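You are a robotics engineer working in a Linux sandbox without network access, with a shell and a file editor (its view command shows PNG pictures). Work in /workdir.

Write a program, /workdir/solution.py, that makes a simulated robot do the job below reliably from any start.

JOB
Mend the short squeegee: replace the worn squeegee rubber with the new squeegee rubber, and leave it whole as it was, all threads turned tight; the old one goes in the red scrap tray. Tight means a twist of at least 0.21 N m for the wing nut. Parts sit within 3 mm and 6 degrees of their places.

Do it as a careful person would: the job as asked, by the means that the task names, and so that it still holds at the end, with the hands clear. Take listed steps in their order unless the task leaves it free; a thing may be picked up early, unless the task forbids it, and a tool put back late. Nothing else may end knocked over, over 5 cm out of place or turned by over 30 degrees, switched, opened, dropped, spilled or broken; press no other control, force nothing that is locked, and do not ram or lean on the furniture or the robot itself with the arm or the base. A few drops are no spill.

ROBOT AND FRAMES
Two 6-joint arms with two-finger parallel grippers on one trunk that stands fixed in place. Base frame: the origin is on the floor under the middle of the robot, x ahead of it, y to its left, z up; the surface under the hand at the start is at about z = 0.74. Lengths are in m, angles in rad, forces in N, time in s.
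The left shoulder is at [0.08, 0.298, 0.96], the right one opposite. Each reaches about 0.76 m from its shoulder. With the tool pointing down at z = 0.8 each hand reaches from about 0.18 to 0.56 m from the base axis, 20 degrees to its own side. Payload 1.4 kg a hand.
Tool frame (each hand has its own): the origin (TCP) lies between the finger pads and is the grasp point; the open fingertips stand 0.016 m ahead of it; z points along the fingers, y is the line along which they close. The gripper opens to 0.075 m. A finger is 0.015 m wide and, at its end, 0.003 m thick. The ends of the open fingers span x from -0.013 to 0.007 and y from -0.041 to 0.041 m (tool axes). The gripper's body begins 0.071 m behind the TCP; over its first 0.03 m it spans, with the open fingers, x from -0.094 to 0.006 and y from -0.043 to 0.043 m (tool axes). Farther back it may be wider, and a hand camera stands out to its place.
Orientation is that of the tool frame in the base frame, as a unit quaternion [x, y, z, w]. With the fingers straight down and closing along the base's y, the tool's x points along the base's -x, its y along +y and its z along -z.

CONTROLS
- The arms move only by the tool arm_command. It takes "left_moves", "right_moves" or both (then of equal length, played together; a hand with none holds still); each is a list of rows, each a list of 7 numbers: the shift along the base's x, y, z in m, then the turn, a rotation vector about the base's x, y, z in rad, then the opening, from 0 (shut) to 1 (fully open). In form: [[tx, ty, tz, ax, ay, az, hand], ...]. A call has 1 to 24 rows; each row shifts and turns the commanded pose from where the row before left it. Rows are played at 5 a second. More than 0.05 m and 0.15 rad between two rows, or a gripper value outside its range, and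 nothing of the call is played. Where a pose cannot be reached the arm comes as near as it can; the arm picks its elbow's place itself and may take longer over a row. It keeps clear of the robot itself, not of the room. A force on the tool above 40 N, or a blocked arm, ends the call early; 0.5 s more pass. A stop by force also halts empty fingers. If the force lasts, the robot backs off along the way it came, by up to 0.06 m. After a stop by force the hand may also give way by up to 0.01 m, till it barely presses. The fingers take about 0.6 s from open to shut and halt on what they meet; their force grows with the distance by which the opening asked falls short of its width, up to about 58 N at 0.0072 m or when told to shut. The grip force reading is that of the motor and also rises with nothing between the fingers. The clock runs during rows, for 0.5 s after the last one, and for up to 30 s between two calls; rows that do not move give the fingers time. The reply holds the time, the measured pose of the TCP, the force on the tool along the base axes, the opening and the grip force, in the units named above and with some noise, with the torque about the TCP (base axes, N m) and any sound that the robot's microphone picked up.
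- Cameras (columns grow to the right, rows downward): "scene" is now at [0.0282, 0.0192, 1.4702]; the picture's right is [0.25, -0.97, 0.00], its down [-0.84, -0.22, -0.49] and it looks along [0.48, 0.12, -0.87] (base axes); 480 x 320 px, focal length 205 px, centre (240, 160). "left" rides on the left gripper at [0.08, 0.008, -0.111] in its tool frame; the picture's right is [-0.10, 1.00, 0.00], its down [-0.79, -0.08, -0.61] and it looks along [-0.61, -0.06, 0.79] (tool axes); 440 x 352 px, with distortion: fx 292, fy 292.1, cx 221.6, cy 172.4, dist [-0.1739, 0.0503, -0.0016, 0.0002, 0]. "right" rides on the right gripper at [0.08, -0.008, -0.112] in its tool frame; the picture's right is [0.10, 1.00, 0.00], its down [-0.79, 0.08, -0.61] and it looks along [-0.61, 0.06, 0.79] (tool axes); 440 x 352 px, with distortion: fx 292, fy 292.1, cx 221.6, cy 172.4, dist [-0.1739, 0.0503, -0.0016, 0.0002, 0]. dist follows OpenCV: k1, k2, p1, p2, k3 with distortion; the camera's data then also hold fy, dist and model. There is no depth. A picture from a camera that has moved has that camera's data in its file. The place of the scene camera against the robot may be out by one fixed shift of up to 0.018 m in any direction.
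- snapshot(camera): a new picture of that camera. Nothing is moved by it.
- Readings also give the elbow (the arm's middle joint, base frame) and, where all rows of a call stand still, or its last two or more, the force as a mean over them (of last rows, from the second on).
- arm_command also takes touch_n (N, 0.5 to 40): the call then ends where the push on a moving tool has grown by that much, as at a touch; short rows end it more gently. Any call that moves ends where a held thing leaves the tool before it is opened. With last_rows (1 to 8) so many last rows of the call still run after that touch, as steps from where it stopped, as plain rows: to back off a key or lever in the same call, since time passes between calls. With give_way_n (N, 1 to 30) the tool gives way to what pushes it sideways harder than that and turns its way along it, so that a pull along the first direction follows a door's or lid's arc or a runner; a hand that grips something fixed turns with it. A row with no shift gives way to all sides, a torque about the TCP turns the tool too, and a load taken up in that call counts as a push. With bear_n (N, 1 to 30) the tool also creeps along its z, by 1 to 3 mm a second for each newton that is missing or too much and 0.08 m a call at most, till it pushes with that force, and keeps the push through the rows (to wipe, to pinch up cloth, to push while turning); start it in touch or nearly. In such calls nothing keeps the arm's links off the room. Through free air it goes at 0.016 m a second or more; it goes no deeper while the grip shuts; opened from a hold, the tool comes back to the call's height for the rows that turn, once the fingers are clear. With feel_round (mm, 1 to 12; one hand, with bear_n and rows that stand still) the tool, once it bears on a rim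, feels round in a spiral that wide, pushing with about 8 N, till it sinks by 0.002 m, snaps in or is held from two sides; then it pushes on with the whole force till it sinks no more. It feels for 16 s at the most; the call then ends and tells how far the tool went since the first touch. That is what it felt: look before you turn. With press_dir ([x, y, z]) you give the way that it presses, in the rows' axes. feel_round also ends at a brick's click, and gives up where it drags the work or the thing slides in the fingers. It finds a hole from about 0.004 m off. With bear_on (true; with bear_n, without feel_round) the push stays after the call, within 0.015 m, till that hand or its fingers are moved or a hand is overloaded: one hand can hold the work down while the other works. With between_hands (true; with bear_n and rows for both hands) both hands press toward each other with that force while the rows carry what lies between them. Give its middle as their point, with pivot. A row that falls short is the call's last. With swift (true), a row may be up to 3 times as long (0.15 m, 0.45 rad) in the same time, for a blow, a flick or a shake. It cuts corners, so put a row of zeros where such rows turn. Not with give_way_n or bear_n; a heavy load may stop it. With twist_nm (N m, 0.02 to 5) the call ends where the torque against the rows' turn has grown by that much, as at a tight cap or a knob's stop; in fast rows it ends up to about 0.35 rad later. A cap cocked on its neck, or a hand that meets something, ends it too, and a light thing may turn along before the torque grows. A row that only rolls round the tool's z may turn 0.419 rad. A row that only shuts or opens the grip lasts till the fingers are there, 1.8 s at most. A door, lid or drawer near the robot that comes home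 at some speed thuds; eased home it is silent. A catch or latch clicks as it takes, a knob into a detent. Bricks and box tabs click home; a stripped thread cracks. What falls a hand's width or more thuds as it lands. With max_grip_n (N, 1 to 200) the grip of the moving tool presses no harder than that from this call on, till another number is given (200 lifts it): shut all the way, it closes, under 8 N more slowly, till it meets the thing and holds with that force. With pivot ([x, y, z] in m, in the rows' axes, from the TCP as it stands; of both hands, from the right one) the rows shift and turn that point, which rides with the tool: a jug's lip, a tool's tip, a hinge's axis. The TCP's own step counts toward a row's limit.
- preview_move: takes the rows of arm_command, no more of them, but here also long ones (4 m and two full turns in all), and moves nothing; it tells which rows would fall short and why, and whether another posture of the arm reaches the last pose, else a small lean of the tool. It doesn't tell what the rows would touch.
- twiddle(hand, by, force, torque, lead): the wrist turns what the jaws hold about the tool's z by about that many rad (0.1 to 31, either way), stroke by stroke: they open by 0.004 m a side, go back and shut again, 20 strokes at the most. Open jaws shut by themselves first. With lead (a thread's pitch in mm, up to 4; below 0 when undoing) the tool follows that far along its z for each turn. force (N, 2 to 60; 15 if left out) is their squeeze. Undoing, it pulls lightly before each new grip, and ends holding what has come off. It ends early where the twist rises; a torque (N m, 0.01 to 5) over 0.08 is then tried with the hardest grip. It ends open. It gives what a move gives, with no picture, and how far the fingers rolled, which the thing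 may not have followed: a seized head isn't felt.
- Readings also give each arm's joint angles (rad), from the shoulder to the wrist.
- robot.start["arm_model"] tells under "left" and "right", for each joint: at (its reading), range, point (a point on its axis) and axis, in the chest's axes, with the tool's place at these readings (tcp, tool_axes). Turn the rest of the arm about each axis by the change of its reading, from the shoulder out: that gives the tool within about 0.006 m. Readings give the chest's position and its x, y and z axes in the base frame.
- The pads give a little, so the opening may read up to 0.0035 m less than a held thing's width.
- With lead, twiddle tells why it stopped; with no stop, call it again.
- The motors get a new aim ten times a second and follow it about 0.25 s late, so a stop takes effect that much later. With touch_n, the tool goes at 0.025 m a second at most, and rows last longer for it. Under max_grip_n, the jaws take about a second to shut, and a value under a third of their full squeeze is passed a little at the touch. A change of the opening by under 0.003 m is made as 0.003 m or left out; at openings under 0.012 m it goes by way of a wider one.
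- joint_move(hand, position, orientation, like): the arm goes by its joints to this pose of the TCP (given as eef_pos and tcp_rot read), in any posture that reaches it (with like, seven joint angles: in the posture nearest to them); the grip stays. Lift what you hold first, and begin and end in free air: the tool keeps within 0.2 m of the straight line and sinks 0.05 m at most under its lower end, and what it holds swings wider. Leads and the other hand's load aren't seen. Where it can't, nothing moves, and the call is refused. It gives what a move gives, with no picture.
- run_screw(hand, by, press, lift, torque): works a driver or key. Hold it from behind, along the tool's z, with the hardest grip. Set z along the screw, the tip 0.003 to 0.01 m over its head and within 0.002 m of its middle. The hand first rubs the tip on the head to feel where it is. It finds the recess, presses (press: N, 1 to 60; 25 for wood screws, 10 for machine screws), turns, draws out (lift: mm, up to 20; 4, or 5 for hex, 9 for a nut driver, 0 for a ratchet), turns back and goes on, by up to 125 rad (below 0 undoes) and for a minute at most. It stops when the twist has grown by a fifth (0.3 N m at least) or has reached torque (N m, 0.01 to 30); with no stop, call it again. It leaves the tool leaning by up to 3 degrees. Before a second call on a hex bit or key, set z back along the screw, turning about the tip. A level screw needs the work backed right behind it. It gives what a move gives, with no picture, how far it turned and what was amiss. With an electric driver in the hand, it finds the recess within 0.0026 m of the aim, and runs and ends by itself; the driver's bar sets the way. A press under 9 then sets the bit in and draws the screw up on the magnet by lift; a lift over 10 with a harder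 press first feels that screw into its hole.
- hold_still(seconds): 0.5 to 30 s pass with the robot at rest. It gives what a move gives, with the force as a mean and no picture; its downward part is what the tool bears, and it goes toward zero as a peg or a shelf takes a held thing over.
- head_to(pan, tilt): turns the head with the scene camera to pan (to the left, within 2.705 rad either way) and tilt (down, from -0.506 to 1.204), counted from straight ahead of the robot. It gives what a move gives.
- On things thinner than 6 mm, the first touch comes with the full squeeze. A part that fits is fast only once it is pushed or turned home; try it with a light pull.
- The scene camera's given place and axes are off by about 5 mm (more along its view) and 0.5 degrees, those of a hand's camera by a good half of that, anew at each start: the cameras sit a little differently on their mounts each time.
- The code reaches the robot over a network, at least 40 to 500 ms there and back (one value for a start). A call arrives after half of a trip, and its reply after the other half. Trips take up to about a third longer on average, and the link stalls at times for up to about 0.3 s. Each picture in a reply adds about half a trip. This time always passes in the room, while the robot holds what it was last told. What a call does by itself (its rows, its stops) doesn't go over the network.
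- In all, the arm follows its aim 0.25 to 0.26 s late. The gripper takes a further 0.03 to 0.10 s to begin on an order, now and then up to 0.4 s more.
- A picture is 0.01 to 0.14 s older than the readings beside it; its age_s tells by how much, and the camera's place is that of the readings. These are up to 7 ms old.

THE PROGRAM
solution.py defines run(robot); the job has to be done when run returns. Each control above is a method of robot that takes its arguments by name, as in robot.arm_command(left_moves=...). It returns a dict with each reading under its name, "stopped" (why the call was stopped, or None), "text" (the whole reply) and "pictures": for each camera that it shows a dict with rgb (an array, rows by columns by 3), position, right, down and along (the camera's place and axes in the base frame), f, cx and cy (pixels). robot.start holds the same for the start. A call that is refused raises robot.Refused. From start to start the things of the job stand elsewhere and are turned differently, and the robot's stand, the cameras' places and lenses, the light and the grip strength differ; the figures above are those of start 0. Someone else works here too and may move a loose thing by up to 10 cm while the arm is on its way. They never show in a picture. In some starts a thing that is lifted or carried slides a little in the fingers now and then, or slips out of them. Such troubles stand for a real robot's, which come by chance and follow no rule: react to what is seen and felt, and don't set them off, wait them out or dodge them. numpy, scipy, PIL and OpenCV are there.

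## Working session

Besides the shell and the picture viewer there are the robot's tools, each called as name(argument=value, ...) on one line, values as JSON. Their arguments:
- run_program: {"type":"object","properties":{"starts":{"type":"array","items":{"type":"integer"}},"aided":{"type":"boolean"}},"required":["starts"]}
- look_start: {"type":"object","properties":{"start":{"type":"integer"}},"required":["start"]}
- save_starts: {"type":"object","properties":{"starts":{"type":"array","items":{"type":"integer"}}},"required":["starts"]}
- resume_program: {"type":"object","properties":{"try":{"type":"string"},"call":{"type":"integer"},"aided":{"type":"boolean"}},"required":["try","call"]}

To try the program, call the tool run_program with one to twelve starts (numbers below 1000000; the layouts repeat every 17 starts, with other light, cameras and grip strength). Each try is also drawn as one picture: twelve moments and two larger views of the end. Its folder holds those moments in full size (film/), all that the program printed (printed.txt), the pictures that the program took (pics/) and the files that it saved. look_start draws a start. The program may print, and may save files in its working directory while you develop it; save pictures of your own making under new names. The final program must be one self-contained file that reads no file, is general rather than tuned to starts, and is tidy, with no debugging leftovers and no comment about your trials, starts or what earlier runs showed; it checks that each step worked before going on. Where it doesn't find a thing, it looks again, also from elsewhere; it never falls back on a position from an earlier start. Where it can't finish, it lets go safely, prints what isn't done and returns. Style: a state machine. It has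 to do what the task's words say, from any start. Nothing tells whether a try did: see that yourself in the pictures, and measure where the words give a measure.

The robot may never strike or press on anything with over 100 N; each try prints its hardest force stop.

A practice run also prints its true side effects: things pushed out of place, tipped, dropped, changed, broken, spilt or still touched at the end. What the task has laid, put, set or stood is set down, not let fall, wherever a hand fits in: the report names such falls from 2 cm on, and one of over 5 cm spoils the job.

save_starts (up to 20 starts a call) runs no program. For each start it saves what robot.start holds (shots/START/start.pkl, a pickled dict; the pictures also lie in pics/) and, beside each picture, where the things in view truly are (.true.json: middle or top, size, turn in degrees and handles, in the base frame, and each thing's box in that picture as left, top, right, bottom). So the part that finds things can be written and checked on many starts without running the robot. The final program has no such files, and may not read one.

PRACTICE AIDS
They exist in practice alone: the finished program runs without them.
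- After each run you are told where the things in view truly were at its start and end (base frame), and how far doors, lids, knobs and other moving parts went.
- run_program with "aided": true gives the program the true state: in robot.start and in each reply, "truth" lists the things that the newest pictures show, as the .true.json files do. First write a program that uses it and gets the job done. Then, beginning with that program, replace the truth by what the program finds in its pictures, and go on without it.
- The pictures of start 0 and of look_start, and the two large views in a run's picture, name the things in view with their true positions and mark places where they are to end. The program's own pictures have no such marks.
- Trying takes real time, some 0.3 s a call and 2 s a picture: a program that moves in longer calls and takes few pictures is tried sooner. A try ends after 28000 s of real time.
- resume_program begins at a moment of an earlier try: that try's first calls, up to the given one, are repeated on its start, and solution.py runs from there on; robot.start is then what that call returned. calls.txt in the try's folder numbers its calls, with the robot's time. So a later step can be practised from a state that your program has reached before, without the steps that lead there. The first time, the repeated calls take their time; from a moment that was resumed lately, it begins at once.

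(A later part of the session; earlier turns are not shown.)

```bash
cd /workdir && cat src/c_board.py src/d_arm.py
```

```text
# ---------------------------------------------------------------- the board as a landmark

class Board:
    """A top view of the board's grain and specks, made from the hands' pictures; it tells where a camera is."""
    STEP, BLOCK, BLOCKS = 0.0007, 16, (30, 74)
    CORNER = np.array([-0.2, -0.41, 0.0])

    def __init__(self):
        self.views = []
        self.map = None
        i, j = np.meshgrid(*((np.arange(n) + 0.5) * self.BLOCK - 0.5 for n in self.BLOCKS), indexing="ij")
        self.centres = self.CORNER + np.stack([i, j, 0 * i], -1) * self.STEP

    def top_view(self, view):
        """The fine pattern of the wood in a picture, where it is valid, and its first block; or None."""
        uv = view.pixels(self.centres)
        seen = (cv2.remap(view.wood, uv.astype(np.float32), None, cv2.INTER_NEAREST) > 0)
        seen &= np.linalg.norm(self.centres - view.eye, axis=-1) < 0.45
        if not seen.any():
            return None
        at = np.argwhere(seen)
        lo, hi = np.maximum(at.min(0) - 1, 0), np.minimum(at.max(0) + 2, self.BLOCKS)
        uv = view.grid(frame(self.CORNER + np.r_[lo, 0] * self.BLOCK * self.STEP), (hi - lo) * self.BLOCK, self.STEP)
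        mask = cv2.remap(view.wood, uv, None, cv2.INTER_NEAREST).astype(np.float32)
        image = cv2.remap(view.log, uv, None, cv2.INTER_LINEAR) * mask[..., None]
        fine, broad = (cv2.GaussianBlur(image, (0, 0), s) / np.maximum(cv2.GaussianBlur(mask, (0, 0), s), 1e-3)[..., None]
                       for s in (1.3, 4.0))
        return (fine - broad) * mask[..., None], cv2.erode(mask, disk(3)), lo

    def shifts(self, A, B):
        """Block by block, the normal equations for the shift between two top views; or None."""
        if A is None or B is None:
            return None
        lo = np.maximum(A[2], B[2])
        size = np.minimum(*(X[2] + np.array(X[1].shape) // self.BLOCK for X in (A, B))) - lo
        if size.min() < 1:
            return None
        cut_a, cut_b = (tuple(slice(s * self.BLOCK, (s + n) * self.BLOCK) for s, n in zip(lo - X[2], size)) for X in (A, B))
        mask, a, b = A[1][cut_a] * B[1][cut_b], A[0][cut_a], B[0][cut_b]
        if mask.sum() < 2000:
            return None

        def mean(X):
            X = X[..., 0] + X[..., 1] + X[..., 2] if X.ndim == 3 else X
            return cv2.resize(X * mask, size[::-1].tolist(), interpolation=cv2.INTER_AREA).astype(float)

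        filled, aa, bb = mean(mask), mean(a * a), mean(b * b)
        likeness = mean(a * b) / np.sqrt(aa * bb + 1e-14)
        ka, kb = (np.kron((e + 1e-7) ** -0.5, np.ones((self.BLOCK,) * 2)).astype(np.float32)[..., None] for e in (aa, bb))
        gx, gy = ((cv2.Sobel(a, -1, *d) * ka + cv2.Sobel(b, -1, *d) * kb) / 16 for d in ((0, 1), (1, 0)))
        diff, ok = a * ka - b * kb, (filled > 0.3) & (likeness > 0.55)
        if ok.sum() < 8:
            return None
        weight, xy = (filled * 6 / (1.02 - likeness))[ok, None], mean(gx * gy)
        H = np.stack([mean(gx * gx), xy, xy, mean(gy * gy)], -1)[ok] * weight / self.STEP ** 2
        r = np.stack([mean(gx * diff), mean(gy * diff)], -1)[ok] * weight / self.STEP
        return self.centres[tuple((np.argwhere(ok) + lo).T)], H.reshape(-1, 2, 2), r, ok.sum() / (filled > 0.3).sum()

    @staticmethod
    def solve(terms, spread, pull):
        """Robust least squares over terms (columns, J, H, r), with a prior toward pull."""
        x = np.zeros(len(spread))
        for _ in range(4):
            A, g = np.diag(spread ** -2.0), pull / spread ** 2
            for columns, J, H, r in terms:
                e = r - np.einsum("nab,nb->na", H, J @ x[columns])
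                miss = (e * np.linalg.solve(H + 1e3 * np.eye(2), e[..., None])[..., 0]).sum(1)
                Jw = J / (1 + miss / (2 * np.median(miss) + 1))[:, None, None]
                A[np.ix_(columns, columns)] += np.einsum("nai,naj->ij", Jw, H @ J)
                g[columns] += np.einsum("nai,na->i", Jw, r)
            x = np.linalg.solve(A, g)
        return x

    def draw(self):
        shape = tuple(n * self.BLOCK for n in self.BLOCKS)
        total, weights = np.zeros(shape + (3,), np.float32), np.zeros(shape, np.float32)
        for view in self.views:
            image, mask, lo = self.top_view(view)
            blocks = tuple(slice(s, s + n // self.BLOCK) for s, n in zip(lo, mask.shape))
            cut = tuple(slice(s.start * self.BLOCK, s.stop * self.BLOCK) for s in blocks)
            d = np.linalg.norm(self.centres[blocks] - view.eye, axis=-1)
            sharp = cv2.resize(((view.eye[2] / d) ** 2 * (0.25 / d) ** 4).astype(np.float32), mask.shape[::-1])
            weight = sharp * mask * cv2.blur(mask, (9, 9))
            total[cut] += image * weight[..., None]
            weights[cut] += weight
        self.map = total / np.maximum(weights, 1e-9)[..., None], (weights > 0).astype(np.float32), np.zeros(2, int)

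    def match_specks(self, view, reach):
        """Corrects the camera's pose roughly, from specks that are sought within reach."""
        top = self.top_view(view)
        if top is None:
            return
        image, mask, known, known_mask = (cv2.resize(X, None, fx=0.5, fy=0.5, interpolation=cv2.INTER_AREA)
                                          for X in (top[0] * top[1][..., None], top[1], *self.map[:2]))
        lo, pad, h = top[2] * self.BLOCK // 2, int(reach / self.STEP / 2) + 1, 8
        known = cv2.copyMakeBorder(known, pad, pad, pad, pad, cv2.BORDER_CONSTANT, value=0)
        corner = cv2.cornerMinEigenVal(image.mean(2), 7) * (cv2.blur(mask, (9, 9)) > 0.9) * (cv2.blur(mask, (17, 17)) > 0.7)
        corner *= known_mask[lo[0]:lo[0] + mask.shape[0], lo[1]:lo[1] + mask.shape[1]] > 0.5
        corner[:h] = corner[-h - 1:] = corner[:, :h] = corner[:, -h - 1:] = 0
        peaks = np.argwhere((corner == cv2.dilate(corner, disk(6))) & (corner > 0))
        pairs = []
        for i, j in sorted(peaks.tolist(), key=lambda p: -corner[p[0], p[1]])[:60]:
            patch, (a, b) = image[i - h:i + h + 1, j - h:j + h + 1], lo + (i, j)
            window = known[a - h:a + h + 1 + 2 * pad, b - h:b + h + 1 + 2 * pad]
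            energy = cv2.boxFilter((window ** 2).sum(2), -1, (2 * h + 1,) * 2, normalize=False)[h:-h, h:-h]
            own = (patch ** 2).sum()
            fit = cv2.matchTemplate(window, patch, cv2.TM_CCORR) / np.sqrt(np.maximum(energy, 0.3 * own) * own)
            _, best, _, (db, da) = cv2.minMaxLoc(fit)
            if best > 0.55:
                pairs.append(((a, b, -0.25), (a + da - pad, b + db - pad, -0.25)))
        if len(pairs) < 6:
            return
        here, there = self.CORNER + (np.array(pairs).transpose(1, 0, 2) * 2 + 0.5) * self.STEP
        _, agree = cv2.estimateAffine2D(here[:, :2] * 1e3, there[:, :2] * 1e3, ransacReprojThreshold=1.5 + reach * 80)
        if agree is None or agree.sum() < 6:
            return
        weight, uv, moved = agree[:, 0].astype(float), view.pixels(here), np.zeros(6)
        firm = np.repeat([2 / reach, 0.5 / reach], 3) ** 2
        for k in range(8):
            P = view.hit(uv)
            miss, J = (there - P)[:, :2] / 0.001, view.slide(P) / 0.001
            if k > 1:
                weight = 1 / (1 + (miss ** 2).sum(1) / 2) ** 2
            d = np.linalg.solve(np.einsum("n,nai,naj->ij", weight, J, J) + np.diag(firm),
                                np.einsum("n,nai,na->i", weight, J, miss) - moved * firm)
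            view.T, moved = nudged(view.T, d), moved + d

    def locate(self, view, reach):
        """Finds the camera's pose from a guess that is good to about reach. Tells whether it did."""
        for r in (reach, 0.008) if reach > 0.012 else (reach,):
            view.mark_wood(0.002 + r / 4)
            self.match_specks(view, r)
        view.mark_wood(0.002)
        moved = np.zeros(6)
        for _ in range(10):
            found = self.shifts(self.top_view(view), self.map)
            if found is None:
                return False
            J = view.slide(found[0])
            d = self.solve([(np.arange(6), J, *found[1:3])], np.repeat([0.003, 0.015], 3), -moved)
            view.T, moved = nudged(view.T, d), moved + d
            if abs(J @ d).mean() < 1.5e-5:
                break
        view.quality = len(found[0]), found[3]
        return len(found[0]) >= 30 and found[3] > 0.6

    def adjust(self, rounds):
        """Makes the poses of all the map's pictures agree with each other."""
        n = len(self.views)
        for _ in range(rounds if n > 1 else 0):
            tops, terms = [self.top_view(v) for v in self.views], []
            for a in range(n):
                for b in range(a):
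                    found = self.shifts(tops[a], tops[b])
                    if found is not None:
                        J = np.concatenate([self.views[a].slide(found[0]), -self.views[b].slide(found[0])], 2)
                        terms.append((np.r_[6 * a:6 * a + 6, 6 * b:6 * b + 6], J, *found[1:3]))
            x = self.solve(terms, np.tile(np.repeat([0.01, 0.05], 3), n), np.zeros(6 * n)).reshape(n, 6)
            for view, d in zip(self.views, x):
                view.T = nudged(view.T, d)
            if abs(x[:, :3]).max() < 1e-4:
                break
        self.draw()

    def rebase(self, origin, scale=1.0):
        """Makes the frame origin the work frame, and scale the unit of length."""
        for view in self.views:
            view.T = inv(origin) @ view.T
            view.T[:3, 3] /= scale
            view.mark_wood(0.002)
        self.draw()


# ---------------------------------------------------------------- the arms

class Chain:
    """The joints of one arm; its tool frames lie between the fingertips."""

    def __init__(self, model, chest):
        self.used = [i for i, axis in enumerate(model["axis"]) if np.linalg.norm(axis) > 0.5]
        self.at = np.array(model["at"])[self.used]
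        self.range = np.array(model["range"])[self.used]
        self.points = apply(chest, np.array(model["point"])[self.used])
        self.axes = unit(np.array(model["axis"], float)[self.used]) @ chest[:3, :3].T
        axes = Rotation.from_matrix(np.array(model["tool_axes"]).T).as_matrix()
        self.tool = chest @ frame(model["tcp"], axes) @ frame((0, 0, TIP))

    def forward(self, q):
        T, axes, points = np.eye(4), [], []
        for axis, point, angle in zip(self.axes, self.points, q - self.at):
            axes.append(T[:3, :3] @ axis)
            points.append(apply(T, point))
            R = turn(axis * angle)
            T = T @ frame(point - R @ point, R)
        T = T @ self.tool
        return T, np.c_[np.cross(axes, T[:3, 3] - points), axes].T

    def inverse(self, T, q):
        """The joint angles for T, from the guess q, and whether they reach it."""
        for _ in range(40):
            now, J = self.forward(q)
            e = gap(T, now)
            if abs(e).max() < 2e-5:
                return q, True
            step = np.linalg.solve(J.T @ J + 2e-6 * np.eye(6), J.T @ e)
            q = q + step * min(1.0, 0.4 / abs(step).max())
            q[2] = max(q[2], 0.05)
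        return q, False


class Hand:
    """One arm. It learns from its pictures how its true poses differ from its readings."""
    # Joint offsets, sag of three joints, the work frame's place, the tool's seat against its camera.
    SPREAD = np.r_[[0.04] * 6, [0.04] * 3, [0.02] * 3, 0.004, 0.004, 0.06, [0.0008] * 3, [0.005] * 3]

    def __init__(self, robot, side):
        self.robot, self.side = robot, side
        self.sign = 1 if side == "left" else -1
        start = robot.start
        self.chain = Chain(start["arm_model"][side], frame(start["chest position"], np.array(start["chest axes"]).T))
        self.note(start)
        self.opening = self.width
        self.aim = self.read
        self.work = frame((0, 0, -BOARD_TOP))
        self.mount = inv(self.read) @ View(start["pictures"][side]).read
        self.camera_shift = np.eye(4)
        self.errors = np.zeros(len(self.SPREAD))
        self.trim = np.zeros(6)
        self.unread = np.zeros(6)
        self.load = None
        self.sights = []
        self.tone = None
        self.pose = None
        self.take_pose()

    def note(self, reply):
        def value(name):
            return reply[f"{self.side}_{name}"]

        self.reply = reply
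        self.read = frame(value("eef_pos"), Rotation.from_quat(value("tcp_rot")).as_matrix()) @ frame((0, 0, TIP))
        self.q = np.array(value("joint angles"))[self.chain.used]
        self.width, self.squeeze = value("width"), value("gripper_force")
        self.force = np.array(reply.get(f"{self.side}_mean force", value("ft_force")))
        self.moment = np.array(value("moment"))

    # -- readings and true poses

    def bend(self, J):
        return self.errors[:6] + np.r_[0, self.errors[6:9] * J[2, 1:4], 0, 0]

    def model(self, read, q):
        """The true pose at a reading, and its derivative by the errors."""
        plain, J = self.chain.forward(q)
        bent, K = self.chain.forward(q + self.bend(J))
        outer = twist(self.errors[9:15]) @ self.work
        T = outer @ bent @ inv(plain) @ read @ twist(self.errors[15:])
        K = np.kron(np.eye(2), outer[:3, :3]) @ K
        lever = np.eye(6)
        lever[:3, 3:] = np.cross(T[:3, 3], np.eye(3))
        return T, np.c_[K, K[:, 1:4] * J[2, 1:4], lever, np.kron(np.eye(2), T[:3, :3])]

    def reading_for(self, T, q):
        """The reading at which the tool truly is at T, its joint angles, and whether the arm gets there."""
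        bent = inv(twist(self.errors[9:15]) @ self.work) @ T @ inv(twist(self.errors[15:]))
        q, reached = self.chain.inverse(bent, q)
        now, J = self.chain.forward(q)
        q = q - self.bend(J)
        return self.chain.forward(q)[0] @ inv(now) @ bent, q, reached

    def believed(self):
        return self.model(self.read, self.q)[0]

    def where(self):
        """The tool's true pose: the readings, and what the last picture showed beyond them."""
        return nudged(self.believed(), self.unread)

    def twisting(self):
        """The torque with which the wrist strives to turn clockwise, its own friction included."""
        return -gap(self.aim, self.read)[5] * WRIST_STIFFNESS

    def learn(self, rounds=2):
        noise = np.repeat([0.001, 0.003], 3)
        for _ in range(rounds):
            A, g = np.diag(self.SPREAD ** -2.0), -self.errors / self.SPREAD ** 2
            for k, (view, q) in enumerate(self.sights):
                T, J = self.model(view.read @ inv(self.mount), q)
                e = gap(self.tool_in(view), T) / noise
                J = J / noise[:, None]
                weight = 1 / (1 + e @ e / 30) if k < len(self.sights) - 1 and len(self.sights) > 8 else 1.0
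                A, g = A + weight * J.T @ J, g + weight * J.T @ e
            self.errors = self.errors + np.linalg.solve(A, g)

    def tool_in(self, view):
        return view.T @ inv(self.mount) @ self.camera_shift

    def picture(self):
        """A picture, with the camera's pose as the readings suggest it."""
        view = View(self.robot.snapshot(camera=self.side)["pictures"][self.side])
        view.T = self.model(view.read @ inv(self.mount), self.q)[0] @ inv(self.camera_shift) @ self.mount
        view.tone = self.tone
        return view

    def calibrate_camera(self, view):
        """Finds where the fingertips are before the camera. Tells whether it did."""
        saved, outline = view.T, finger_outline(self.width)
        view.T = self.mount
        image = -np.minimum(view.rgb.max(2), 130).astype(np.float32)
        uv, normal = outline_pixels(view, np.eye(4), outline)
        steps = np.stack(np.meshgrid(*[np.arange(-20, 21)] * 2), -1).reshape(-1, 1, 2)
        contrast = sample(image, uv + steps - 2 * normal) - sample(image, uv + steps + 2 * normal)
        best = steps[np.argmax(np.clip(contrast, -30, 30).sum(1)), 0]
        guess = frame(self.mount[:3, :2] @ (best / view.f) * inv(self.mount)[2, 3])
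        x, share = fit_outline([(view, image, lambda T: outline, None)], lambda y: guess @ twist(y),
                               np.repeat([0.004, 0.004], 3), (5, 3, 2, 2))
        view.T = saved
        if share > 0.75:
            self.camera_shift = guess @ twist(x)
        return share > 0.75

    def guess_joints(self, pose):
        shoulder = apply(self.work, self.chain.points[0])
        bearing = np.arctan2(pose[1] - shoulder[1], pose[0] - shoulder[0])
        return np.array([-self.sign * (bearing - yaw_of(self.work)), 0.7, 1.3, 1.1, np.pi / 2, self.sign * (pose[3] - bearing)])

    def margin(self, pose):
        """How far the joints stay from their limits and the elbow from straight; below zero, out of reach."""
        _, q, reached = self.reading_for(tool_frame(pose), self.guess_joints(pose))
        spare = np.minimum(q - self.chain.range[:, 0], self.chain.range[:, 1] - q) - 0.05
        return min(spare.min(), (spare[2] - 0.1) / 4) if reached else -1.0

    # -- moving

    def take_pose(self):
        """Goes on from where the tool is."""
        self.pose = pose_of(self.where(), self.sign * (self.q[5] - self.q[0]) + yaw_of(self.work))
        self.aim, self.trim = self.read, gap(self.believed(), tool_frame(self.pose))

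    def send(self, rows, **options):
        """Plays rows. Returns why they ended early, or None."""
        for k in range(0, len(rows), 24):
            self.note(self.robot.arm_command(**{f"{self.side}_moves": np.asarray(rows[k:k + 24]).tolist()}, **options))
            why = self.reply["stopped"] or ("out of reach" if "out of reach" in self.reply["text"] else None)
            if why:
                self.take_pose()
                return why
        return None

    def rows_to(self, pose, trim, pace, spin):
        delta, q, rows = pose - self.pose, self.q, []
        n = int(np.ceil(max(np.linalg.norm(delta[:3]) / pace, np.linalg.norm(delta[3:]) / spin, 1)))
        aims = [self.reading_for(nudged(tool_frame(self.pose), self.trim), q)[0]]
        for s in np.arange(1, n + 1) / n:
            aim, q, _ = self.reading_for(nudged(tool_frame(self.pose + s * delta), self.trim + s * (trim - self.trim)), q)
            aims.append(aim)
        tcp = [aim @ frame((0, 0, -TIP)) for aim in aims]
        lag = gap(tcp[0], self.aim @ frame((0, 0, -TIP)))
        last = self.aim @ frame((0, 0, -TIP))
        for k in range(1, n + 1):
            target = nudged(tcp[k], -lag * (1 - k / n))
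            step = gap(target, last)
            parts = int(np.ceil(max(np.linalg.norm(step[:3]) / 0.049, np.linalg.norm(step[3:]) / max(0.149, spin * 1.04), 1)))
            rows += [np.r_[step / parts, min(1.0, self.opening / FULL_OPEN)]] * parts
            last = target
        self.pose, self.trim, self.aim = pose, trim, aims[-1]
        return rows

    def move(self, *poses, trim=None, pace=0.035, spin=0.14, rest=0, **options):
        """Goes through the poses in straight lines. Returns why it ended early, or None."""
        rows = []
        for pose in poses:
            rows += self.rows_to(np.array(pose, float), self.trim if trim is None else trim, pace, spin)
        rows += [np.r_[np.zeros(6), rows[-1][6]]] * rest
        if spin > 0.15:
            options["swift"] = True
        return self.send(rows, **options)

    def miss(self):
        return gap(tool_frame(self.pose), self.where())

    def correct(self, pose=None, gain=(0.7, 0.7, 0.8), **options):
        """Goes on to pose, making up for most of what the tool now misses."""
        trim = self.trim + self.miss() * np.r_[gain, 0.6, 0.6, 0.6]
        return self.move(self.pose if pose is None else pose, trim=np.clip(trim, -TRIM_LIMIT, TRIM_LIMIT), rest=2, **options)

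    def settle(self, tolerance, tries=3):
        for _ in range(tries):
            if np.linalg.norm(self.miss()[:3]) < tolerance or self.correct():
                return

    def jaws(self, opening, **options):
        self.opening = opening
        return self.send([np.r_[np.zeros(6), min(1.0, opening / FULL_OPEN)]], **options)

    def shifted(self, x=0.0, y=0.0, z=0.0, yaw=0.0):
        return self.pose + (x, y, z, yaw, 0)
```

```bash
cd /workdir && cat src/e_cell.py src/f_parts.py devlib.py
```

```text
# ---------------------------------------------------------------- the workplace

class Cell:
    """The two hands, the board's map, and looking."""

    def __init__(self, robot):
        self.robot = robot
        self.hands = [Hand(robot, "left"), Hand(robot, "right")]
        self.board = Board()

    def other(self, hand):
        return self.hands[hand is self.hands[0]]

    def park(self, hand):
        """Takes a hand up and aside."""
        p = apply(twist(hand.errors[9:15]) @ hand.work, (0.24, 0.36 * hand.sign, BOARD_TOP + 0.19))
        up = hand.pose.copy()
        up[2] = max(up[2], 0.1)
        hand.move(up, (*p, yaw_of(hand.work), 0), trim=np.zeros(6), pace=0.045, spin=0.2)
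        hand.parked = True

    def find_squeegee_from_afar(self):
        """Sets the work frame roughly, from the head's camera."""
        for head in (None, (0.0, 1.0), (0.35, 0.95), (-0.35, 0.95), (0.0, 0.7)):
            if head:
                self.robot.head_to(pan=head[0], tilt=head[1])
            view = View(self.robot.snapshot(camera="scene")["pictures"]["scene"])
            view.T = frame((0, 0, -BOARD_TOP)) @ view.read
            ground = np.stack(np.meshgrid(np.linspace(0.2, 0.65, 40), np.linspace(-0.4, 0.4, 60), 0), -1).reshape(-1, 3)
            uv = view.pixels(ground)
            ground, (u, v) = ground[view.inside(uv)], uv[view.inside(uv)].round().astype(int).T
            bright = view.lightness[v, u] > np.percentile(view.lightness[v, u], 60) - 0.3
            warm = view.warmth[v, u] > np.percentile(view.warmth[v, u][bright], 10) + 0.2
            if (bright & warm).sum() < 50:
                continue
            view.tone = view.tone_at(ground[bright & warm])
            T, fit = find_pattern([view], BAR_TOP, (0.42, 0.0), 0.35, np.arange(-45, 46, 3) * DEG, SQUEEGEE_PATTERN, 0.003)
            print(f"head camera: squeegee at {T[:2, 3].round(3)}, fit {fit:.2f}")
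            if fit > 0.3:
                for hand in self.hands:
                    hand.work = inv(frame((0, 0, BOARD_TOP - BAR_TOP)) @ T)
                    hand.take_pose()
                return
        raise Trouble("the squeegee was not found")

    def rebase(self, origin, scale=1.0):
        self.board.rebase(origin, scale)
        for hand in self.hands:
            hand.work = inv(origin) @ hand.work
            hand.learn(3)
            hand.take_pose()

    def centre_on_bar(self):
        """Ties the work frame and its scale to the clamp bar as it lies on the studs."""
        rough, _ = find_pattern(self.board.views, BAR_TOP, (0, 0), 0.04, np.arange(-8, 8.1) * DEG, SQUEEGEE_PATTERN, 0.001)
        rough[2, 3] = 0

        def place(x):
            return rough @ flat_frame(x[0], x[1], 0, x[2]) @ np.diag([1 + x[3]] * 3 + [1]) @ frame((0, 0, BAR_TOP - BAR_HALF[2]))

        shots = [(v, darkness(v), box_shape(v, BAR_HALF), v.hidden) for v in self.board.views
                 if v.inside(v.pixels([(0, -0.03, BAR_TOP), (0, 0.03, BAR_TOP)])).any()]
        x, share = fit_outline(shots, place, (0.004, 0.004, 0.03, 0.03), (8, 6, 4, 2, 2))
        print(f"bar: off by {(place(x)[:2, 3] * 1000).round(1)} mm, {x[2] / DEG:.2f} degrees, scale {x[3] * 100:.2f} %, share {share:.2f}")
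        if share < 0.4:
            raise Trouble("the clamp bar was not made out")
        self.rebase(rough @ flat_frame(x[0], x[1], 0, x[2]), 1 + x[3])

    def finger_mask(self, hand, view):
        T, mask = hand.tool_in(view), np.zeros((view.h, view.w), np.uint8)
        for s in (-1, 1):
            for (z0, back0, thick0), (z1, back1, thick1) in (((0.001, -0.007, 0.004), (-0.02, -0.025, 0.008)),
                                                             ((-0.02, -0.025, 0.008), (-0.07, -0.07, 0.03))):
                P = [(x, s * (hand.width / 2 + y), z) for z, back, thick in ((z0, back0, thick0), (z1, back1, thick1))
                     for x in (back, 0.007) for y in (-0.0005, thick)]
                cv2.fillConvexPoly(mask, cv2.convexHull(view.pixels(apply(T, P)).round().astype(np.int32)), 1)
        mask[int(view.pixels(apply(T, (0.007, 0, -0.058)))[1]):] = 1
        return cv2.dilate(mask, disk(2))

    def within_reach(self, hand, pose):
        """The pose, drawn toward the shoulder as far as needed."""
        pose, shoulder = np.array(pose, float), apply(hand.work, hand.chain.points[0])
        for _ in range(20):
            if hand.margin(pose) > 0.03:
                break
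            pose[:2] += 0.015 * unit(shoulder[:2] - pose[:2])
        return pose

    def survey(self):
        """Maps the board with both hands' cameras, and learns the arms' errors on the way."""
        front = np.stack(np.meshgrid(np.linspace(-0.14, -0.05, 20), np.linspace(-0.3, 0.3, 60), 0), -1).reshape(-1, 3)
        first = max(self.hands, key=lambda h: h.margin((-0.06, 0, 0.15, 0, 0)))
        for hand in (first, self.other(first)):
            s, calibrated, hand.parked = hand.sign, False, False
            for k, (x, y, z, yaw) in enumerate([(-0.07, 0.03, 0.15, 0), (-0.07, 0.1, 0.14, -40), (-0.03, 0.06, 0.11, -90),
                                                (-0.05, 0.2, 0.12, -80), (-0.07, 0.24, 0.13, 0), (-0.01, 0.14, 0.08, 30),
                                                (-0.085, 0.08, 0.07, 0), (-0.085, 0.0, 0.07, -90)]):
                hand.move(self.within_reach(hand, (x, s * y, z, s * yaw * DEG, 0)), rest=1)
                view = hand.picture()
                if hand.tone is None:
                    view.tone = hand.tone = view.tone_at(front)
                if k >= 6 and not calibrated:
                    calibrated = hand.calibrate_camera(view)
                view.hidden = self.finger_mask(hand, view)
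                if not self.board.views:
                    T, fit = find_pattern([view], BAR_TOP, (0, 0), 0.07, np.arange(-12, 12.1, 1) * DEG, SQUEEGEE_PATTERN, 0.001)
                    print(f"hand camera: squeegee at {T[:2, 3].round(3)}, fit {fit:.2f}")
                    if fit < 0.3:
                        continue
                    view.T = inv(frame((0, 0, -BAR_TOP)) @ T) @ view.T
                    view.mark_wood(0.006)
                elif not self.board.locate(view, 0.06 if len(hand.sights) < 3 else 0.025):
                    print("survey: picture not placed", hand.side, k)
                    continue
                self.board.views.append(view)
                hand.sights.append((view, hand.q))
                self.board.adjust(3 if len(self.board.views) < 5 else 0)
                if len(self.board.views) == 3:
                    self.centre_on_bar()
                hand.learn(3)
            if not calibrated or len(hand.sights) < 5:
                raise Trouble(f"the {hand.side} hand could not find its bearings")
            if hand is first:
                self.park(hand)
        self.board.adjust(4)
        self.centre_on_bar()

    def look(self, hand):
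        """A picture. It is sure where the board told its camera's pose; else that rests on the readings."""
        view = hand.picture()
        guess, view.sure = view.T, False
        for reach in (0.008, 0.02):
            view.T = guess
            if self.board.locate(view, reach) and np.linalg.norm(gap(view.T, guess) * np.repeat([1, 0.2], 3)) < 0.015:
                view.sure = True
                break
        else:
            view.T = guess
        view.hidden = self.finger_mask(hand, view)
        view.tool = hand.tool_in(view)
        hand.unread = gap(view.tool, hand.believed())
        return view

    def travel(self, hand, pose, height=0.06):
        """Goes up, across and down to pose."""
        other = self.other(hand)
        if not other.parked:
            self.park(other)
        hand.parked = False
        pose = np.array(pose, float)
        way = [np.r_[p[:2], max(height, p[2]), p[3:]] for p in (hand.pose, pose)]
        if hand.pose[2] < height - 0.002:
            self.check(hand, hand.move(way[0], pace=0.02))
        hand.unread = np.zeros(6)
        self.check(hand, hand.move(way[1], trim=np.zeros(6), pace=0.03, spin=0.2, rest=int(pose[2] >= height)))
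        if pose[2] < height:
            self.check(hand, hand.move(pose, pace=0.015, rest=1))

    def check(self, hand, why):
        """Raises Trouble where a move ended early or the load is gone."""
        if hand.load and hand.width < hand.load.width - 0.004:
            part, hand.load = hand.load, None
            raise Trouble(f"the {part.name} slipped out of the fingers")
        if why:
            raise Trouble(f"the {hand.side} arm {why}")

    def steer(self, hand, pose, tolerance, tries=4):
        """Brings the tool from close by to pose, by its pictures. Returns the last of them."""
        for _ in range(tries):
            self.check(hand, hand.correct(np.array(pose, float)))
            hand.settle(tolerance, 1)
            view = self.look(hand)
            if np.linalg.norm(hand.miss()[:3]) < tolerance:
                break
        return view


# ---------------------------------------------------------------- the parts

class Slab:
    """The clamp bar or a rubber. Its frame T lies on its underside, midway between its holes."""

    def __init__(self, name, colour, half, hole_x, T=None):
        self.name, self.colour, self.half, self.T = name, colour, half, T
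        self.width, self.height = 2 * half[0], 2 * half[2]
        self.middle = frame((-hole_x, 0, half[2]))
        self.holes = np.vstack([circle_edges(0, s * STUD_Y, self.height, 0.0036, 16) for s in (-1, 1)])
        self.held = None

    def shade(self, view):
        """An image that is high on this part."""
        if self.colour == "dark":
            return darkness(view)
        return 200 * view.greenness if self.colour == "green" else 120 * view.warmth

    def fit(self, views, T, spread, reaches=(8, 6, 4, 2, 2)):
        """The frame near T at which the outline fits the pictures, and the share of it that was found."""
        shots = [(v, self.shade(v), box_shape(v, self.half), v.hidden) for v in views]
        x, share = fit_outline(shots, lambda y: T @ twist(y) @ self.middle, spread, reaches)
        return T @ twist(x), share

    def seek(self, views, T, reach, swing):
        """The rough frame of the part, within reach and swing of the level frame T, and how well it fits."""
        pattern, top = slab_pattern(self.colour, self.half), T @ self.middle @ frame((0, 0, self.half[2]))
        z, fit = top[2, 3], 0.0
        for far, wide, step, notch in ((reach, swing, 0.002, 3 * DEG), (0.006, 3 * DEG, 0.001, DEG)):
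            top, fit = find_pattern(views, z, top[:2, 3], far, yaw_of(top) + np.arange(-wide, wide + 1e-6, notch), pattern, step)
        return top @ frame((0, 0, -self.half[2])) @ inv(self.middle), fit

    def turned(self, T):
        return T @ self.middle @ flat_frame(0, 0, 0, np.pi) @ inv(self.middle)


class Nut:
    """A wing nut. Its frame T lies under its hub, with x along the wings."""
    EDGES = nut_edges()
    name, width, height = "wing nut", 0.013, 0.019

    def __init__(self, end):
        self.end = end
        self.T = flat_frame(0, end * STUD_Y, BAR_TOP, np.pi / 2)
        self.held = None

    def match(self, views, T, reach, swing, rise=0.0):
        return match_edges([(v, self.EDGES) for v in views], T, (*np.broadcast_to(reach, 2), rise, 0, 0, swing),
                           (0.001, 0.001, 0.001, 1, 1, 0.15))


import sys, pickle, time, traceback, builtins
sys.path.insert(0,'/workdir')
import numpy as np
np.set_printoptions(suppress=True,linewidth=170,precision=2)
import core
from core import *
_f=open('dev.txt','w')
def log(*a):
    _f.write(' '.join(str(x) for x in a)+'\n'); _f.flush()
core.print=log
class Spy:
    """Wraps the robot; logs calls."""
    def __init__(s,robot): s._r=robot; s.start=robot.start; s.Refused=robot.Refused; s.n=0; s.truth=None; s.clock=0
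    def __getattr__(s,name):
        f=getattr(s._r,name)
        def g(**kw):
            r=f(**kw); s.n+=1
            if 'truth' in r and r['truth']: s.truth=r['truth']
            s.clock=r.get('clock',s.clock)
            return r
        return g
def things(robot,*names):
    return [(t['name'][:9],[round(x*1000) for x in t['centre']],round(t['yaw']),t['tilt']) for t in (robot.truth or []) if 'centre' in t and any(n in t['name'] for n in names)]
def show(tag,h):
    T=h.believed()
    log(f'[{h.robot.n}] {tag} t={h.robot.clock} bel',T[:3,3]*1e3,'yaw %.1f'%(yaw_of(T)/DEG),'F',h.force,'M',h.moment,'w',h.width,h.squeeze,h.reply['stopped'] or '',extra(h.reply))
def extra(r):
    skip=('left_','right_','chest','head','clock','stopped','text','truth','pictures','left joints','right joints')
    return {k:v for k,v in r.items() if not k.startswith(skip)} or ''
def strip(cell):
    for h in cell.hands: h.robot=None
    cell.robot=None
def save(cell,name='state.pkl'):
    r=cell.robot; cell.calls=r.n; strip(cell); pickle.dump(cell,open(name,'wb')); attach(cell,r); log('SAVED',name,'after call',r.n)
def attach(cell,robot):
    cell.robot=robot
    for h in cell.hands: h.robot=robot
def load(path,robot,n=38):
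    cell=pickle.load(open(path,'rb')); attach(cell,robot); robot.n=getattr(cell,'calls',n); return cell
def guarded(f):
    def run(robot):
        try: f(Spy(robot))
        except Exception: log(traceback.format_exc()); print('EXC')
    return run
U=np.repeat([1e3,1/DEG],3)
def servo(c,h,pose,tol=0.0005,tries=5,gain=1.0,first=True):
    pose=np.array(pose,float)
    if first: h.move(pose,rest=2)
    for k in range(tries):
        v=c.look(h)
        if v is None: log('  no look'); return None
        e=gap(tool_frame(pose),v.tool)
        log(f'  [{h.robot.n}] servo err',e*U,'model',gap(v.tool,h.believed())*U,'F',h.force,getattr(v,'quality',''))
        if np.linalg.norm(e[:3])<tol or k==tries-1: return v
        h.move(pose,trim=h.trim+gain*e,rest=2)
def jerr(h):
    qa=h.chain.inverse(h.aim,h.q)[0]; qr=h.chain.inverse(h.read,h.q)[0]
    return qa,qr
def jlog(tag,h):
    qa,qr=jerr(h)
    if not hasattr(h,'q0'): h.q0=qa
    log(f'{tag:8s} aim',(qa-h.q0)*1e3,'read',(qr-h.q0)*1e3,'e',gap(h.aim,h.read)[:3]*1e3,'F',h.force)
def PP(T): return np.r_[T[:3,3]*1e3,np.arctan2(T[1,0],T[0,0])/DEG,np.arccos(min(1,abs(T[2,2])))/DEG]
def pose_of(T,near):
    yaw=near+wrap(yaw_of(T)-near)
    return np.r_[T[:3,3],yaw,np.arctan2(T[:2,2]@(np.cos(yaw),np.sin(yaw)),-T[2,2])]
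```

```bash
cd /workdir && cat solution.py && cat mont.py zoom.py && ls runs runs/015_start0 && tail -30 runs/015_start0/calls.txt && tail -40 runs/015_start0/dev.txt
```

```text
import sys; sys.path.insert(0,'/workdir')
from devlib import *
@guarded
def run(robot):
    c=load('/workdir/runs/011_start0/state.pkl',robot)
    for k in c.hands: k.unread=np.zeros(6); k.load=None; k.parked=True
    h=c.hands[0]; L=10*DEG; views=[]
    def look(tag,v=None):
        v=v or c.look(h); views.append((tag,v,h.width)); log(tag,v.sure,PP(v.tool),'F',h.force,'w',h.width,things(robot,*names)); return v
    names=('nut',)
    h.opening=0.043
    c.travel(h,(0,-0.045,0.04,-90*DEG,L)); look('above')
    look('at',c.steer(h,(0,-0.045,0.0285,-90*DEG,L),0.0012))
    h.jaws(0); h.move(h.shifted(yaw=135*DEG),spin=0.3,rest=1)
    for s in range(13):
        h.jaws(0.043); h.move((0,-0.045,0.0285 if s<12 else 0.033,-135*DEG,L),spin=0.4,rest=1); e=h.miss(); h.settle(0.002,2); log('back',e[:3]*1e3,h.miss()[:3]*1e3)
        h.jaws(0); h.move(h.shifted(yaw=180*DEG,z=0.0005),spin=0.4,rest=1)
    look('off')
    h.move(h.shifted(z=0.016),pace=0.005,rest=1); look('lifted')
    c.travel(h,(-0.075,-0.06,0.014,0,L),height=0.05); look('low')
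    for z in (0.008,0.005,0.0035):
        h.correct(np.r_[h.pose[:2],z,h.pose[3:]]); log(PP(h.where()),h.force)
    h.jaws(0.03); look('set')
    names=('bar','holder','worn')
    h.opening=0.036
    c.travel(h,(0,0.018,0.035,-90*DEG,L),height=0.05); look('bar above')
    look('bar at',c.steer(h,(0,0.018,0.0175,-90*DEG,L),0.001))
    h.jaws(0); look('bar shut')
    save(c,'bar.pkl')
    for k in range(6):
        h.move(h.shifted(z=0.005),pace=0.0025,rest=2); look('bar lift')
    c.travel(h,(-0.13,0.018,0.014,-90*DEG,L),height=0.047); look('bar low')
    for z in (0.008,0.004,0.002):
        h.correct(np.r_[h.pose[:2],z,h.pose[3:]]); log(PP(h.where()),h.force)
    h.jaws(0.034); look('bar set')
    h=c.hands[1]; h.opening=0.056
    c.travel(h,(-0.0115,-0.018,0.035,90*DEG,L)); look('old above')
    look('old at',c.steer(h,(-0.0115,-0.018,0.0085,90*DEG,L),0.001))
    save(c,'old.pkl')
    h.jaws(0); look('old shut')
    for k in range(7):
        h.move(h.shifted(z=0.0055),pace=0.00275,rest=2); look('old lift')
    c.travel(h,(0.02,-0.258,0.02,90*DEG,L),height=0.048); look('old low')
    for z in (0.012,0.008,0.006):
        h.correct(np.r_[h.pose[:2],z,h.pose[3:]]); log(PP(h.where()),h.force)
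    h.jaws(0.054); look('old set')
    h=c.hands[0]; h.opening=0.058
    for p in ((0,0.02,0.06,-90*DEG,L),(0,-0.04,0.06,-90*DEG,0),(0.0,0,0.07,-135*DEG,0),(0.0,0,0.07,0,0),(0.02,0,0.07,-45*DEG,0)):
        c.travel(h,p); look('studs')
    names=('new',)
    c.travel(h,(0.014,0.253,0.08,-90*DEG,L)); look('new far')
    c.travel(h,(0.014,0.253,0.035,-90*DEG,L),height=0.03); look('new above')
    look('new at',c.steer(h,(0.0145,0.253,0.0105,-90*DEG,L),0.001))
    h.jaws(0); look('new shut')
    c.travel(h,(-0.0115,0.018,0.05,-90*DEG,L),height=0.05); look('new hover')
    save(c)
    pickle.dump(views,open('views.pkl','wb'))
import sys
from PIL import Image, ImageDraw
def mont(files,out,cols=3,sc=1.5,crop=None):
    ims=[Image.open(f).convert('RGB') for f in files]
    if crop: ims=[i.crop(crop) for i in ims]
    w=int(max(i.width for i in ims)*sc); h=int(max(i.height for i in ims)*sc)
    rows=(len(ims)+cols-1)//cols
    W=Image.new('RGB',(w*cols,h*rows))
    for k,(i,f) in enumerate(zip(ims,files)):
        i=i.resize((int(i.width*sc),int(i.height*sc)),Image.BICUBIC)
        ImageDraw.Draw(i).text((3,3),f.split('/')[-1],fill=(255,0,255))
        W.paste(i,(w*(k%cols),h*(k//cols)))
    W.save(out)
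if __name__=='__main__':
    out=sys.argv[1]; cols=int(sys.argv[2]); sc=float(sys.argv[3]); fs=sys.argv[4:]; crop=None
    if fs[0].startswith('crop='): crop=tuple(int(x) for x in fs[0][5:].split(',')); fs=fs[1:]
    mont(fs,out,cols,sc,crop)
import sys,pickle,numpy as np,cv2
from core import *
def crop(v,P,r=50,k=3,marks=None):
    u,w=v.pixels([P])[0]
    M=np.array([[k,0,k*(r-u)],[0,k,k*(r-w)]],float)
    im=cv2.warpAffine(v.rgb,M,(2*r*k,2*r*k),flags=cv2.INTER_CUBIC)
    if marks is not None:
        for p in marks: cv2.circle(im,tuple((M@np.r_[p,1]).round().astype(int).tolist()),0,(255,0,255),-1)
    return im
def sheet(ims,cols,out='my/m1.png'):
    ims=list(ims)
    while len(ims)%cols: ims.append(ims[0]*0)
    cv2.imwrite(out,np.vstack([np.hstack(ims[i:i+cols]) for i in range(0,len(ims),cols)])[...,::-1])
runs:
002_start1
003_start0
004_start0
005_start0
005_start1
005_start3
005_start4
006_start0
006_start1
007_start0
008_start0
009_start0
010_start0
011_start0
012_start0
013_start0
014_start0
015_start0

runs/015_start0:
bar.pkl
calls.txt
dev.txt
film
film.png
old.pkl
pics
printed.txt
solution.py
state.pkl
views.pkl
347 480.9 s arm_command
348 481.1 s snapshot
349 482.6 s arm_command
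350 483.9 s arm_command
351 485.2 s arm_command
352 487.2 s arm_command
353 487.4 s snapshot
354 490.4 s arm_command
355 493.6 s arm_command
356 493.8 s snapshot
357 495.5 s arm_command
358 495.7 s snapshot
359 497.7 s arm_command
360 497.9 s snapshot
361 501.4 s arm_command
362 501.6 s snapshot
363 503.6 s arm_command
364 503.8 s snapshot
365 506.8 s arm_command
366 507.1 s snapshot
367 508.7 s arm_command
368 509.0 s snapshot
369 510.5 s arm_command
370 511.8 s arm_command
371 512.0 s snapshot
372 513.6 s arm_command
373 513.8 s snapshot
374 515.1 s arm_command
375 517.6 s arm_command
376 517.8 s snapshot
bar shut True [ 1.18 16.69 17.61 89.81 10.58] F [-0.72 -0.12 -0.03] w 0.0211 [('clamp bar', [406, 110, 768], -90, 0), ('worn sque', [394, 110, 759], -90, 0), ('squeegee ', [429, 110, 767], -90, 0)]
SAVED bar.pkl after call 294
bar lift True [ 1.15 16.81 19.5  89.83 10.52] F [ 0.13 -0.66 -4.08] w 0.0211 [('clamp bar', [406, 110, 770], -90, 0), ('worn sque', [394, 110, 759], -90, 4), ('squeegee ', [429, 110, 767], -90, 0)]
bar lift True [ 1.36 16.69 25.25 89.85 10.5 ] F [ 0.43 -0.72 -3.9 ] w 0.0211 [('clamp bar', [406, 110, 776], -90, 0), ('worn sque', [394, 110, 759], -90, 5), ('squeegee ', [429, 110, 767], -90, 0)]
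bar lift True [ 1.37 16.8  29.8  89.87 10.51] F [-0.11 -0.62 -3.77] w 0.0211 [('clamp bar', [406, 110, 780], -90, 0), ('worn sque', [394, 110, 759], -90, 5), ('squeegee ', [429, 110, 767], -90, 0)]
bar lift True [ 1.36 16.78 35.03 89.83 10.52] F [ 1.6  -1.07 -3.55] w 0.0211 [('clamp bar', [406, 110, 785], -90, 0), ('worn sque', [394, 110, 759], -90, 5), ('squeegee ', [429, 110, 767], -90, 0)]
bar lift True [ 1.29 16.89 38.82 89.86 10.52] F [ 0.49 -0.33 -3.88] w 0.0211 [('clamp bar', [406, 110, 789], -90, 0), ('worn sque', [394, 110, 759], -90, 5), ('squeegee ', [429, 110, 767], -90, 0)]
bar lift True [ 1.07 17.03 45.21 89.87 10.52] F [ 0.36 -0.37 -3.82] w 0.0211 [('clamp bar', [406, 110, 795], -90, 0), ('worn sque', [394, 110, 759], -90, 5), ('squeegee ', [429, 110, 767], -90, 0)]
bar low True [-132.75   17.26   17.33   90.14    9.61] F [-0.1  0.1  1.6] w 0.0211 [('clamp bar', [273, 110, 767], -90, 1), ('worn sque', [394, 110, 759], -90, 5), ('squeegee ', [429, 110, 767], -90, 0)]
[-131.39   17.36    8.68   90.3     9.54] [-0.17 -0.42  1.39]
[-130.13   17.57    4.19   90.41    9.94] [-0.51 -0.4   1.93]
[-130.34   17.96    3.04   90.33    9.94] [-1.26  0.09  3.71]
bar set True [-130.95   17.51    2.4    90.15   10.03] F [-0.82 -0.01  2.48] w 0.034 [('clamp bar', [275, 110, 753], -90, 0), ('worn sque', [394, 110, 759], -90, 5), ('squeegee ', [429, 110, 767], -90, 0)]
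old above True [-12.3  -23.63  35.24 -89.88   8.55] F [ 6.9  8.6 -1. ] w 0.0559 [('clamp bar', [275, 110, 753], -90, 0), ('worn sque', [394, 110, 759], -90, 5), ('squeegee ', [429, 110, 767], -90, 0)]
old at True [ -9.58 -14.52  11.69 -89.94  10.77] F [-4.41 -5.13 -0.55] w 0.0559 [('clamp bar', [275, 110, 753], -90, 0), ('worn sque', [394, 110, 759], -90, 5), ('squeegee ', [429, 110, 767], -90, 0)]
SAVED old.pkl after call 329
old shut True [-11.38 -14.53  11.92 -89.91  10.74] F [1.64 2.08 2.06] w 0.0439 [('clamp bar', [275, 110, 753], -90, 0), ('worn sque', [394, 109, 759], -90, 4), ('squeegee ', [429, 110, 767], -90, 0)]
old lift True [-11.54 -14.85  12.13 -89.91  10.63] F [ 3.52  5.12 -1.64] w 0.0439 [('clamp bar', [275, 110, 753], -90, 0), ('worn sque', [393, 109, 760], -90, 4), ('squeegee ', [429, 110, 767], -90, 0)]
old lift True [-11.55 -14.95  16.74 -89.91  10.51] F [ 3.89  4.87 -3.45] w 0.0439 [('clamp bar', [275, 110, 753], -90, 0), ('worn sque', [393, 109, 764], -90, 4), ('squeegee ', [429, 110, 767], -90, 0)]
old lift True [-12.01 -14.96  22.09 -90.03  10.58] F [ 0.71  0.97 -3.42] w 0.0439 [('clamp bar', [275, 110, 753], -90, 0), ('worn sque', [393, 109, 770], -90, 3), ('squeegee ', [429, 110, 767], -90, 0)]
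old lift True [-12.03 -15.08  26.69 -90.05  10.48] F [ 0.74  0.49 -3.35] w 0.0439 [('clamp bar', [275, 110, 753], -90, 0), ('worn sque', [393, 109, 774], -90, 3), ('squeegee ', [429, 110, 767], -90, 0)]
old lift True [-12.03 -15.1   29.87 -90.05  10.47] F [ 0.72  1.18 -3.71] w 0.0439 [('clamp bar', [275, 110, 753], -90, 0), ('worn sque', [393, 109, 777], -90, 3), ('squeegee ', [429, 110, 767], -90, 0)]
old lift True [-11.93 -15.15  38.47 -90.01  10.48] F [-0.95 -1.35 -2.64] w 0.0439 [('clamp bar', [275, 110, 753], -90, 0), ('worn sque', [393, 109, 786], -90, 3), ('squeegee ', [429, 110, 767], -90, 0)]
old lift True [-12.18 -15.32  43.56 -90.01  10.61] F [ 6.58  8.09 -1.74] w 0.0439 [('clamp bar', [275, 110, 753], -90, 0), ('worn sque', [393, 109, 791], -90, 4), ('squeegee ', [429, 110, 767], -90, 0)]
old low True [  20.62 -262.63   26.44  -89.83    9.64] F [-0.1 -0.1  1.7] w 0.0439 [('clamp bar', [275, 110, 753], -90, 0), ('worn sque', [426, -138, 774], -90, 3), ('squeegee ', [429, 110, 767], -90, 0)]
[  20.5  -260.36   13.5   -89.55    9.79] [ 0.07 -0.32  1.15]
[  20.02 -260.12   10.66  -89.57    9.46] [-3.63 -4.35  8.72]
[  19.81 -259.89    8.44  -89.65    9.37] [ 0.28 -2.65 14.32]
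old set True [  21.   -261.73    9.69  -89.73    9.39] F [-2.08 -1.3   0.97] w 0.0539 [('clamp bar', [275, 110, 753], -90, 0), ('worn sque', [426, -137, 757], -90, 0), ('squeegee ', [429, 110, 767], -90, 0)]
studs True [-0.09 21.96 65.06 91.51  8.98] F [-2.1  2.1  0.8] w 0.058 [('clamp bar', [275, 110, 753], -90, 0), ('worn sque', [426, -137, 757], -90, 0), ('squeegee ', [429, 110, 767], -90, 0)]
studs True [ -1.33 -45.24  64.95  90.22   0.47] F [-3.9  4.5  0.5] w 0.058 [('clamp bar', [275, 110, 753], -90, 0), ('worn sque', [426, -137, 757], -90, 0), ('squeegee ', [429, 110, 767], -90, 0)]
studs True [-6.07 -2.57 69.61 46.12  1.23] F [ 4.4 -3.8 -0.2] w 0.058 [('clamp bar', [275, 110, 753], -90, 0), ('worn sque', [426, -137, 757], -90, 0), ('squeegee ', [429, 110, 767], -90, 0)]
studs True [ -2.68  -0.91  69.98 179.99   0.86] F [ 6.6 -3.  -0.8] w 0.058 [('clamp bar', [275, 110, 753], -90, 0), ('worn sque', [426, -137, 757], -90, 0), ('squeegee ', [429, 110, 767], -90, 0)]
studs True [ 19.94  -0.87  73.59 136.66   0.06] F [-4.4  3.5  0.1] w 0.058 [('clamp bar', [275, 110, 753], -90, 0), ('worn sque', [426, -137, 757], -90, 0), ('squeegee ', [429, 110, 767], -90, 0)]
new far True [ 12.52 252.75  82.44  91.35   9.21] F [-0.8 -0.7 -2.3] w 0.058 [('new squee', [419, 345, 761], -90, 0)]
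new above True [ 13.17 252.78  41.06  91.19   9.26] F [ 0.1 -0.6  2.8] w 0.058 [('new squee', [419, 345, 761], -90, 0)]
new at True [ 15.42 252.86  10.44  90.09   9.71] F [ 1.28 -0.09  2.61] w 0.058 [('new squee', [430, 345, 766], -90, 36)]
new shut True [ 39.69 253.78  21.77  88.09  10.9 ] F [ 0.55 -0.65 15.91] w 0.0083 [('new squee', [444, 345, 772], -91, 86)]
new hover True [-13.62  15.19  53.57  90.    10.07] F [-4.   2.  -1.6] w 0.0083 [('new squee', [391, 108, 804], -90, 91)]
SAVED state.pkl after call 376
```

```bash
cd /workdir && ls runs/015_start0/pics | tail -24; ls runs/015_start0/film
```

```text
395_right.json
395_right.png
400_right.json
400_right.png
404_left.json
404_left.png
406_left.json
406_left.png
408_left.json
408_left.png
410_left.json
410_left.png
412_left.json
412_left.png
414_left.json
414_left.png
416_left.json
416_left.png
419_left.json
419_left.png
421_left.json
421_left.png
425_left.json
425_left.png
00_271s.png
01_286s.png
02_301s.png
03_337s.png
04_356s.png
05_375s.png
06_396s.png
07_417s.png
08_440s.png
09_490s.png
10_518s.png
11_518s.png
```

```bash
cd /workdir && python3 mont.py my/m1.png 3 1.3 runs/015_start0/pics/{414,416,419,421,425}_left.png runs/015_start0/film/10_518s.png
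```

```text
(no output)
```

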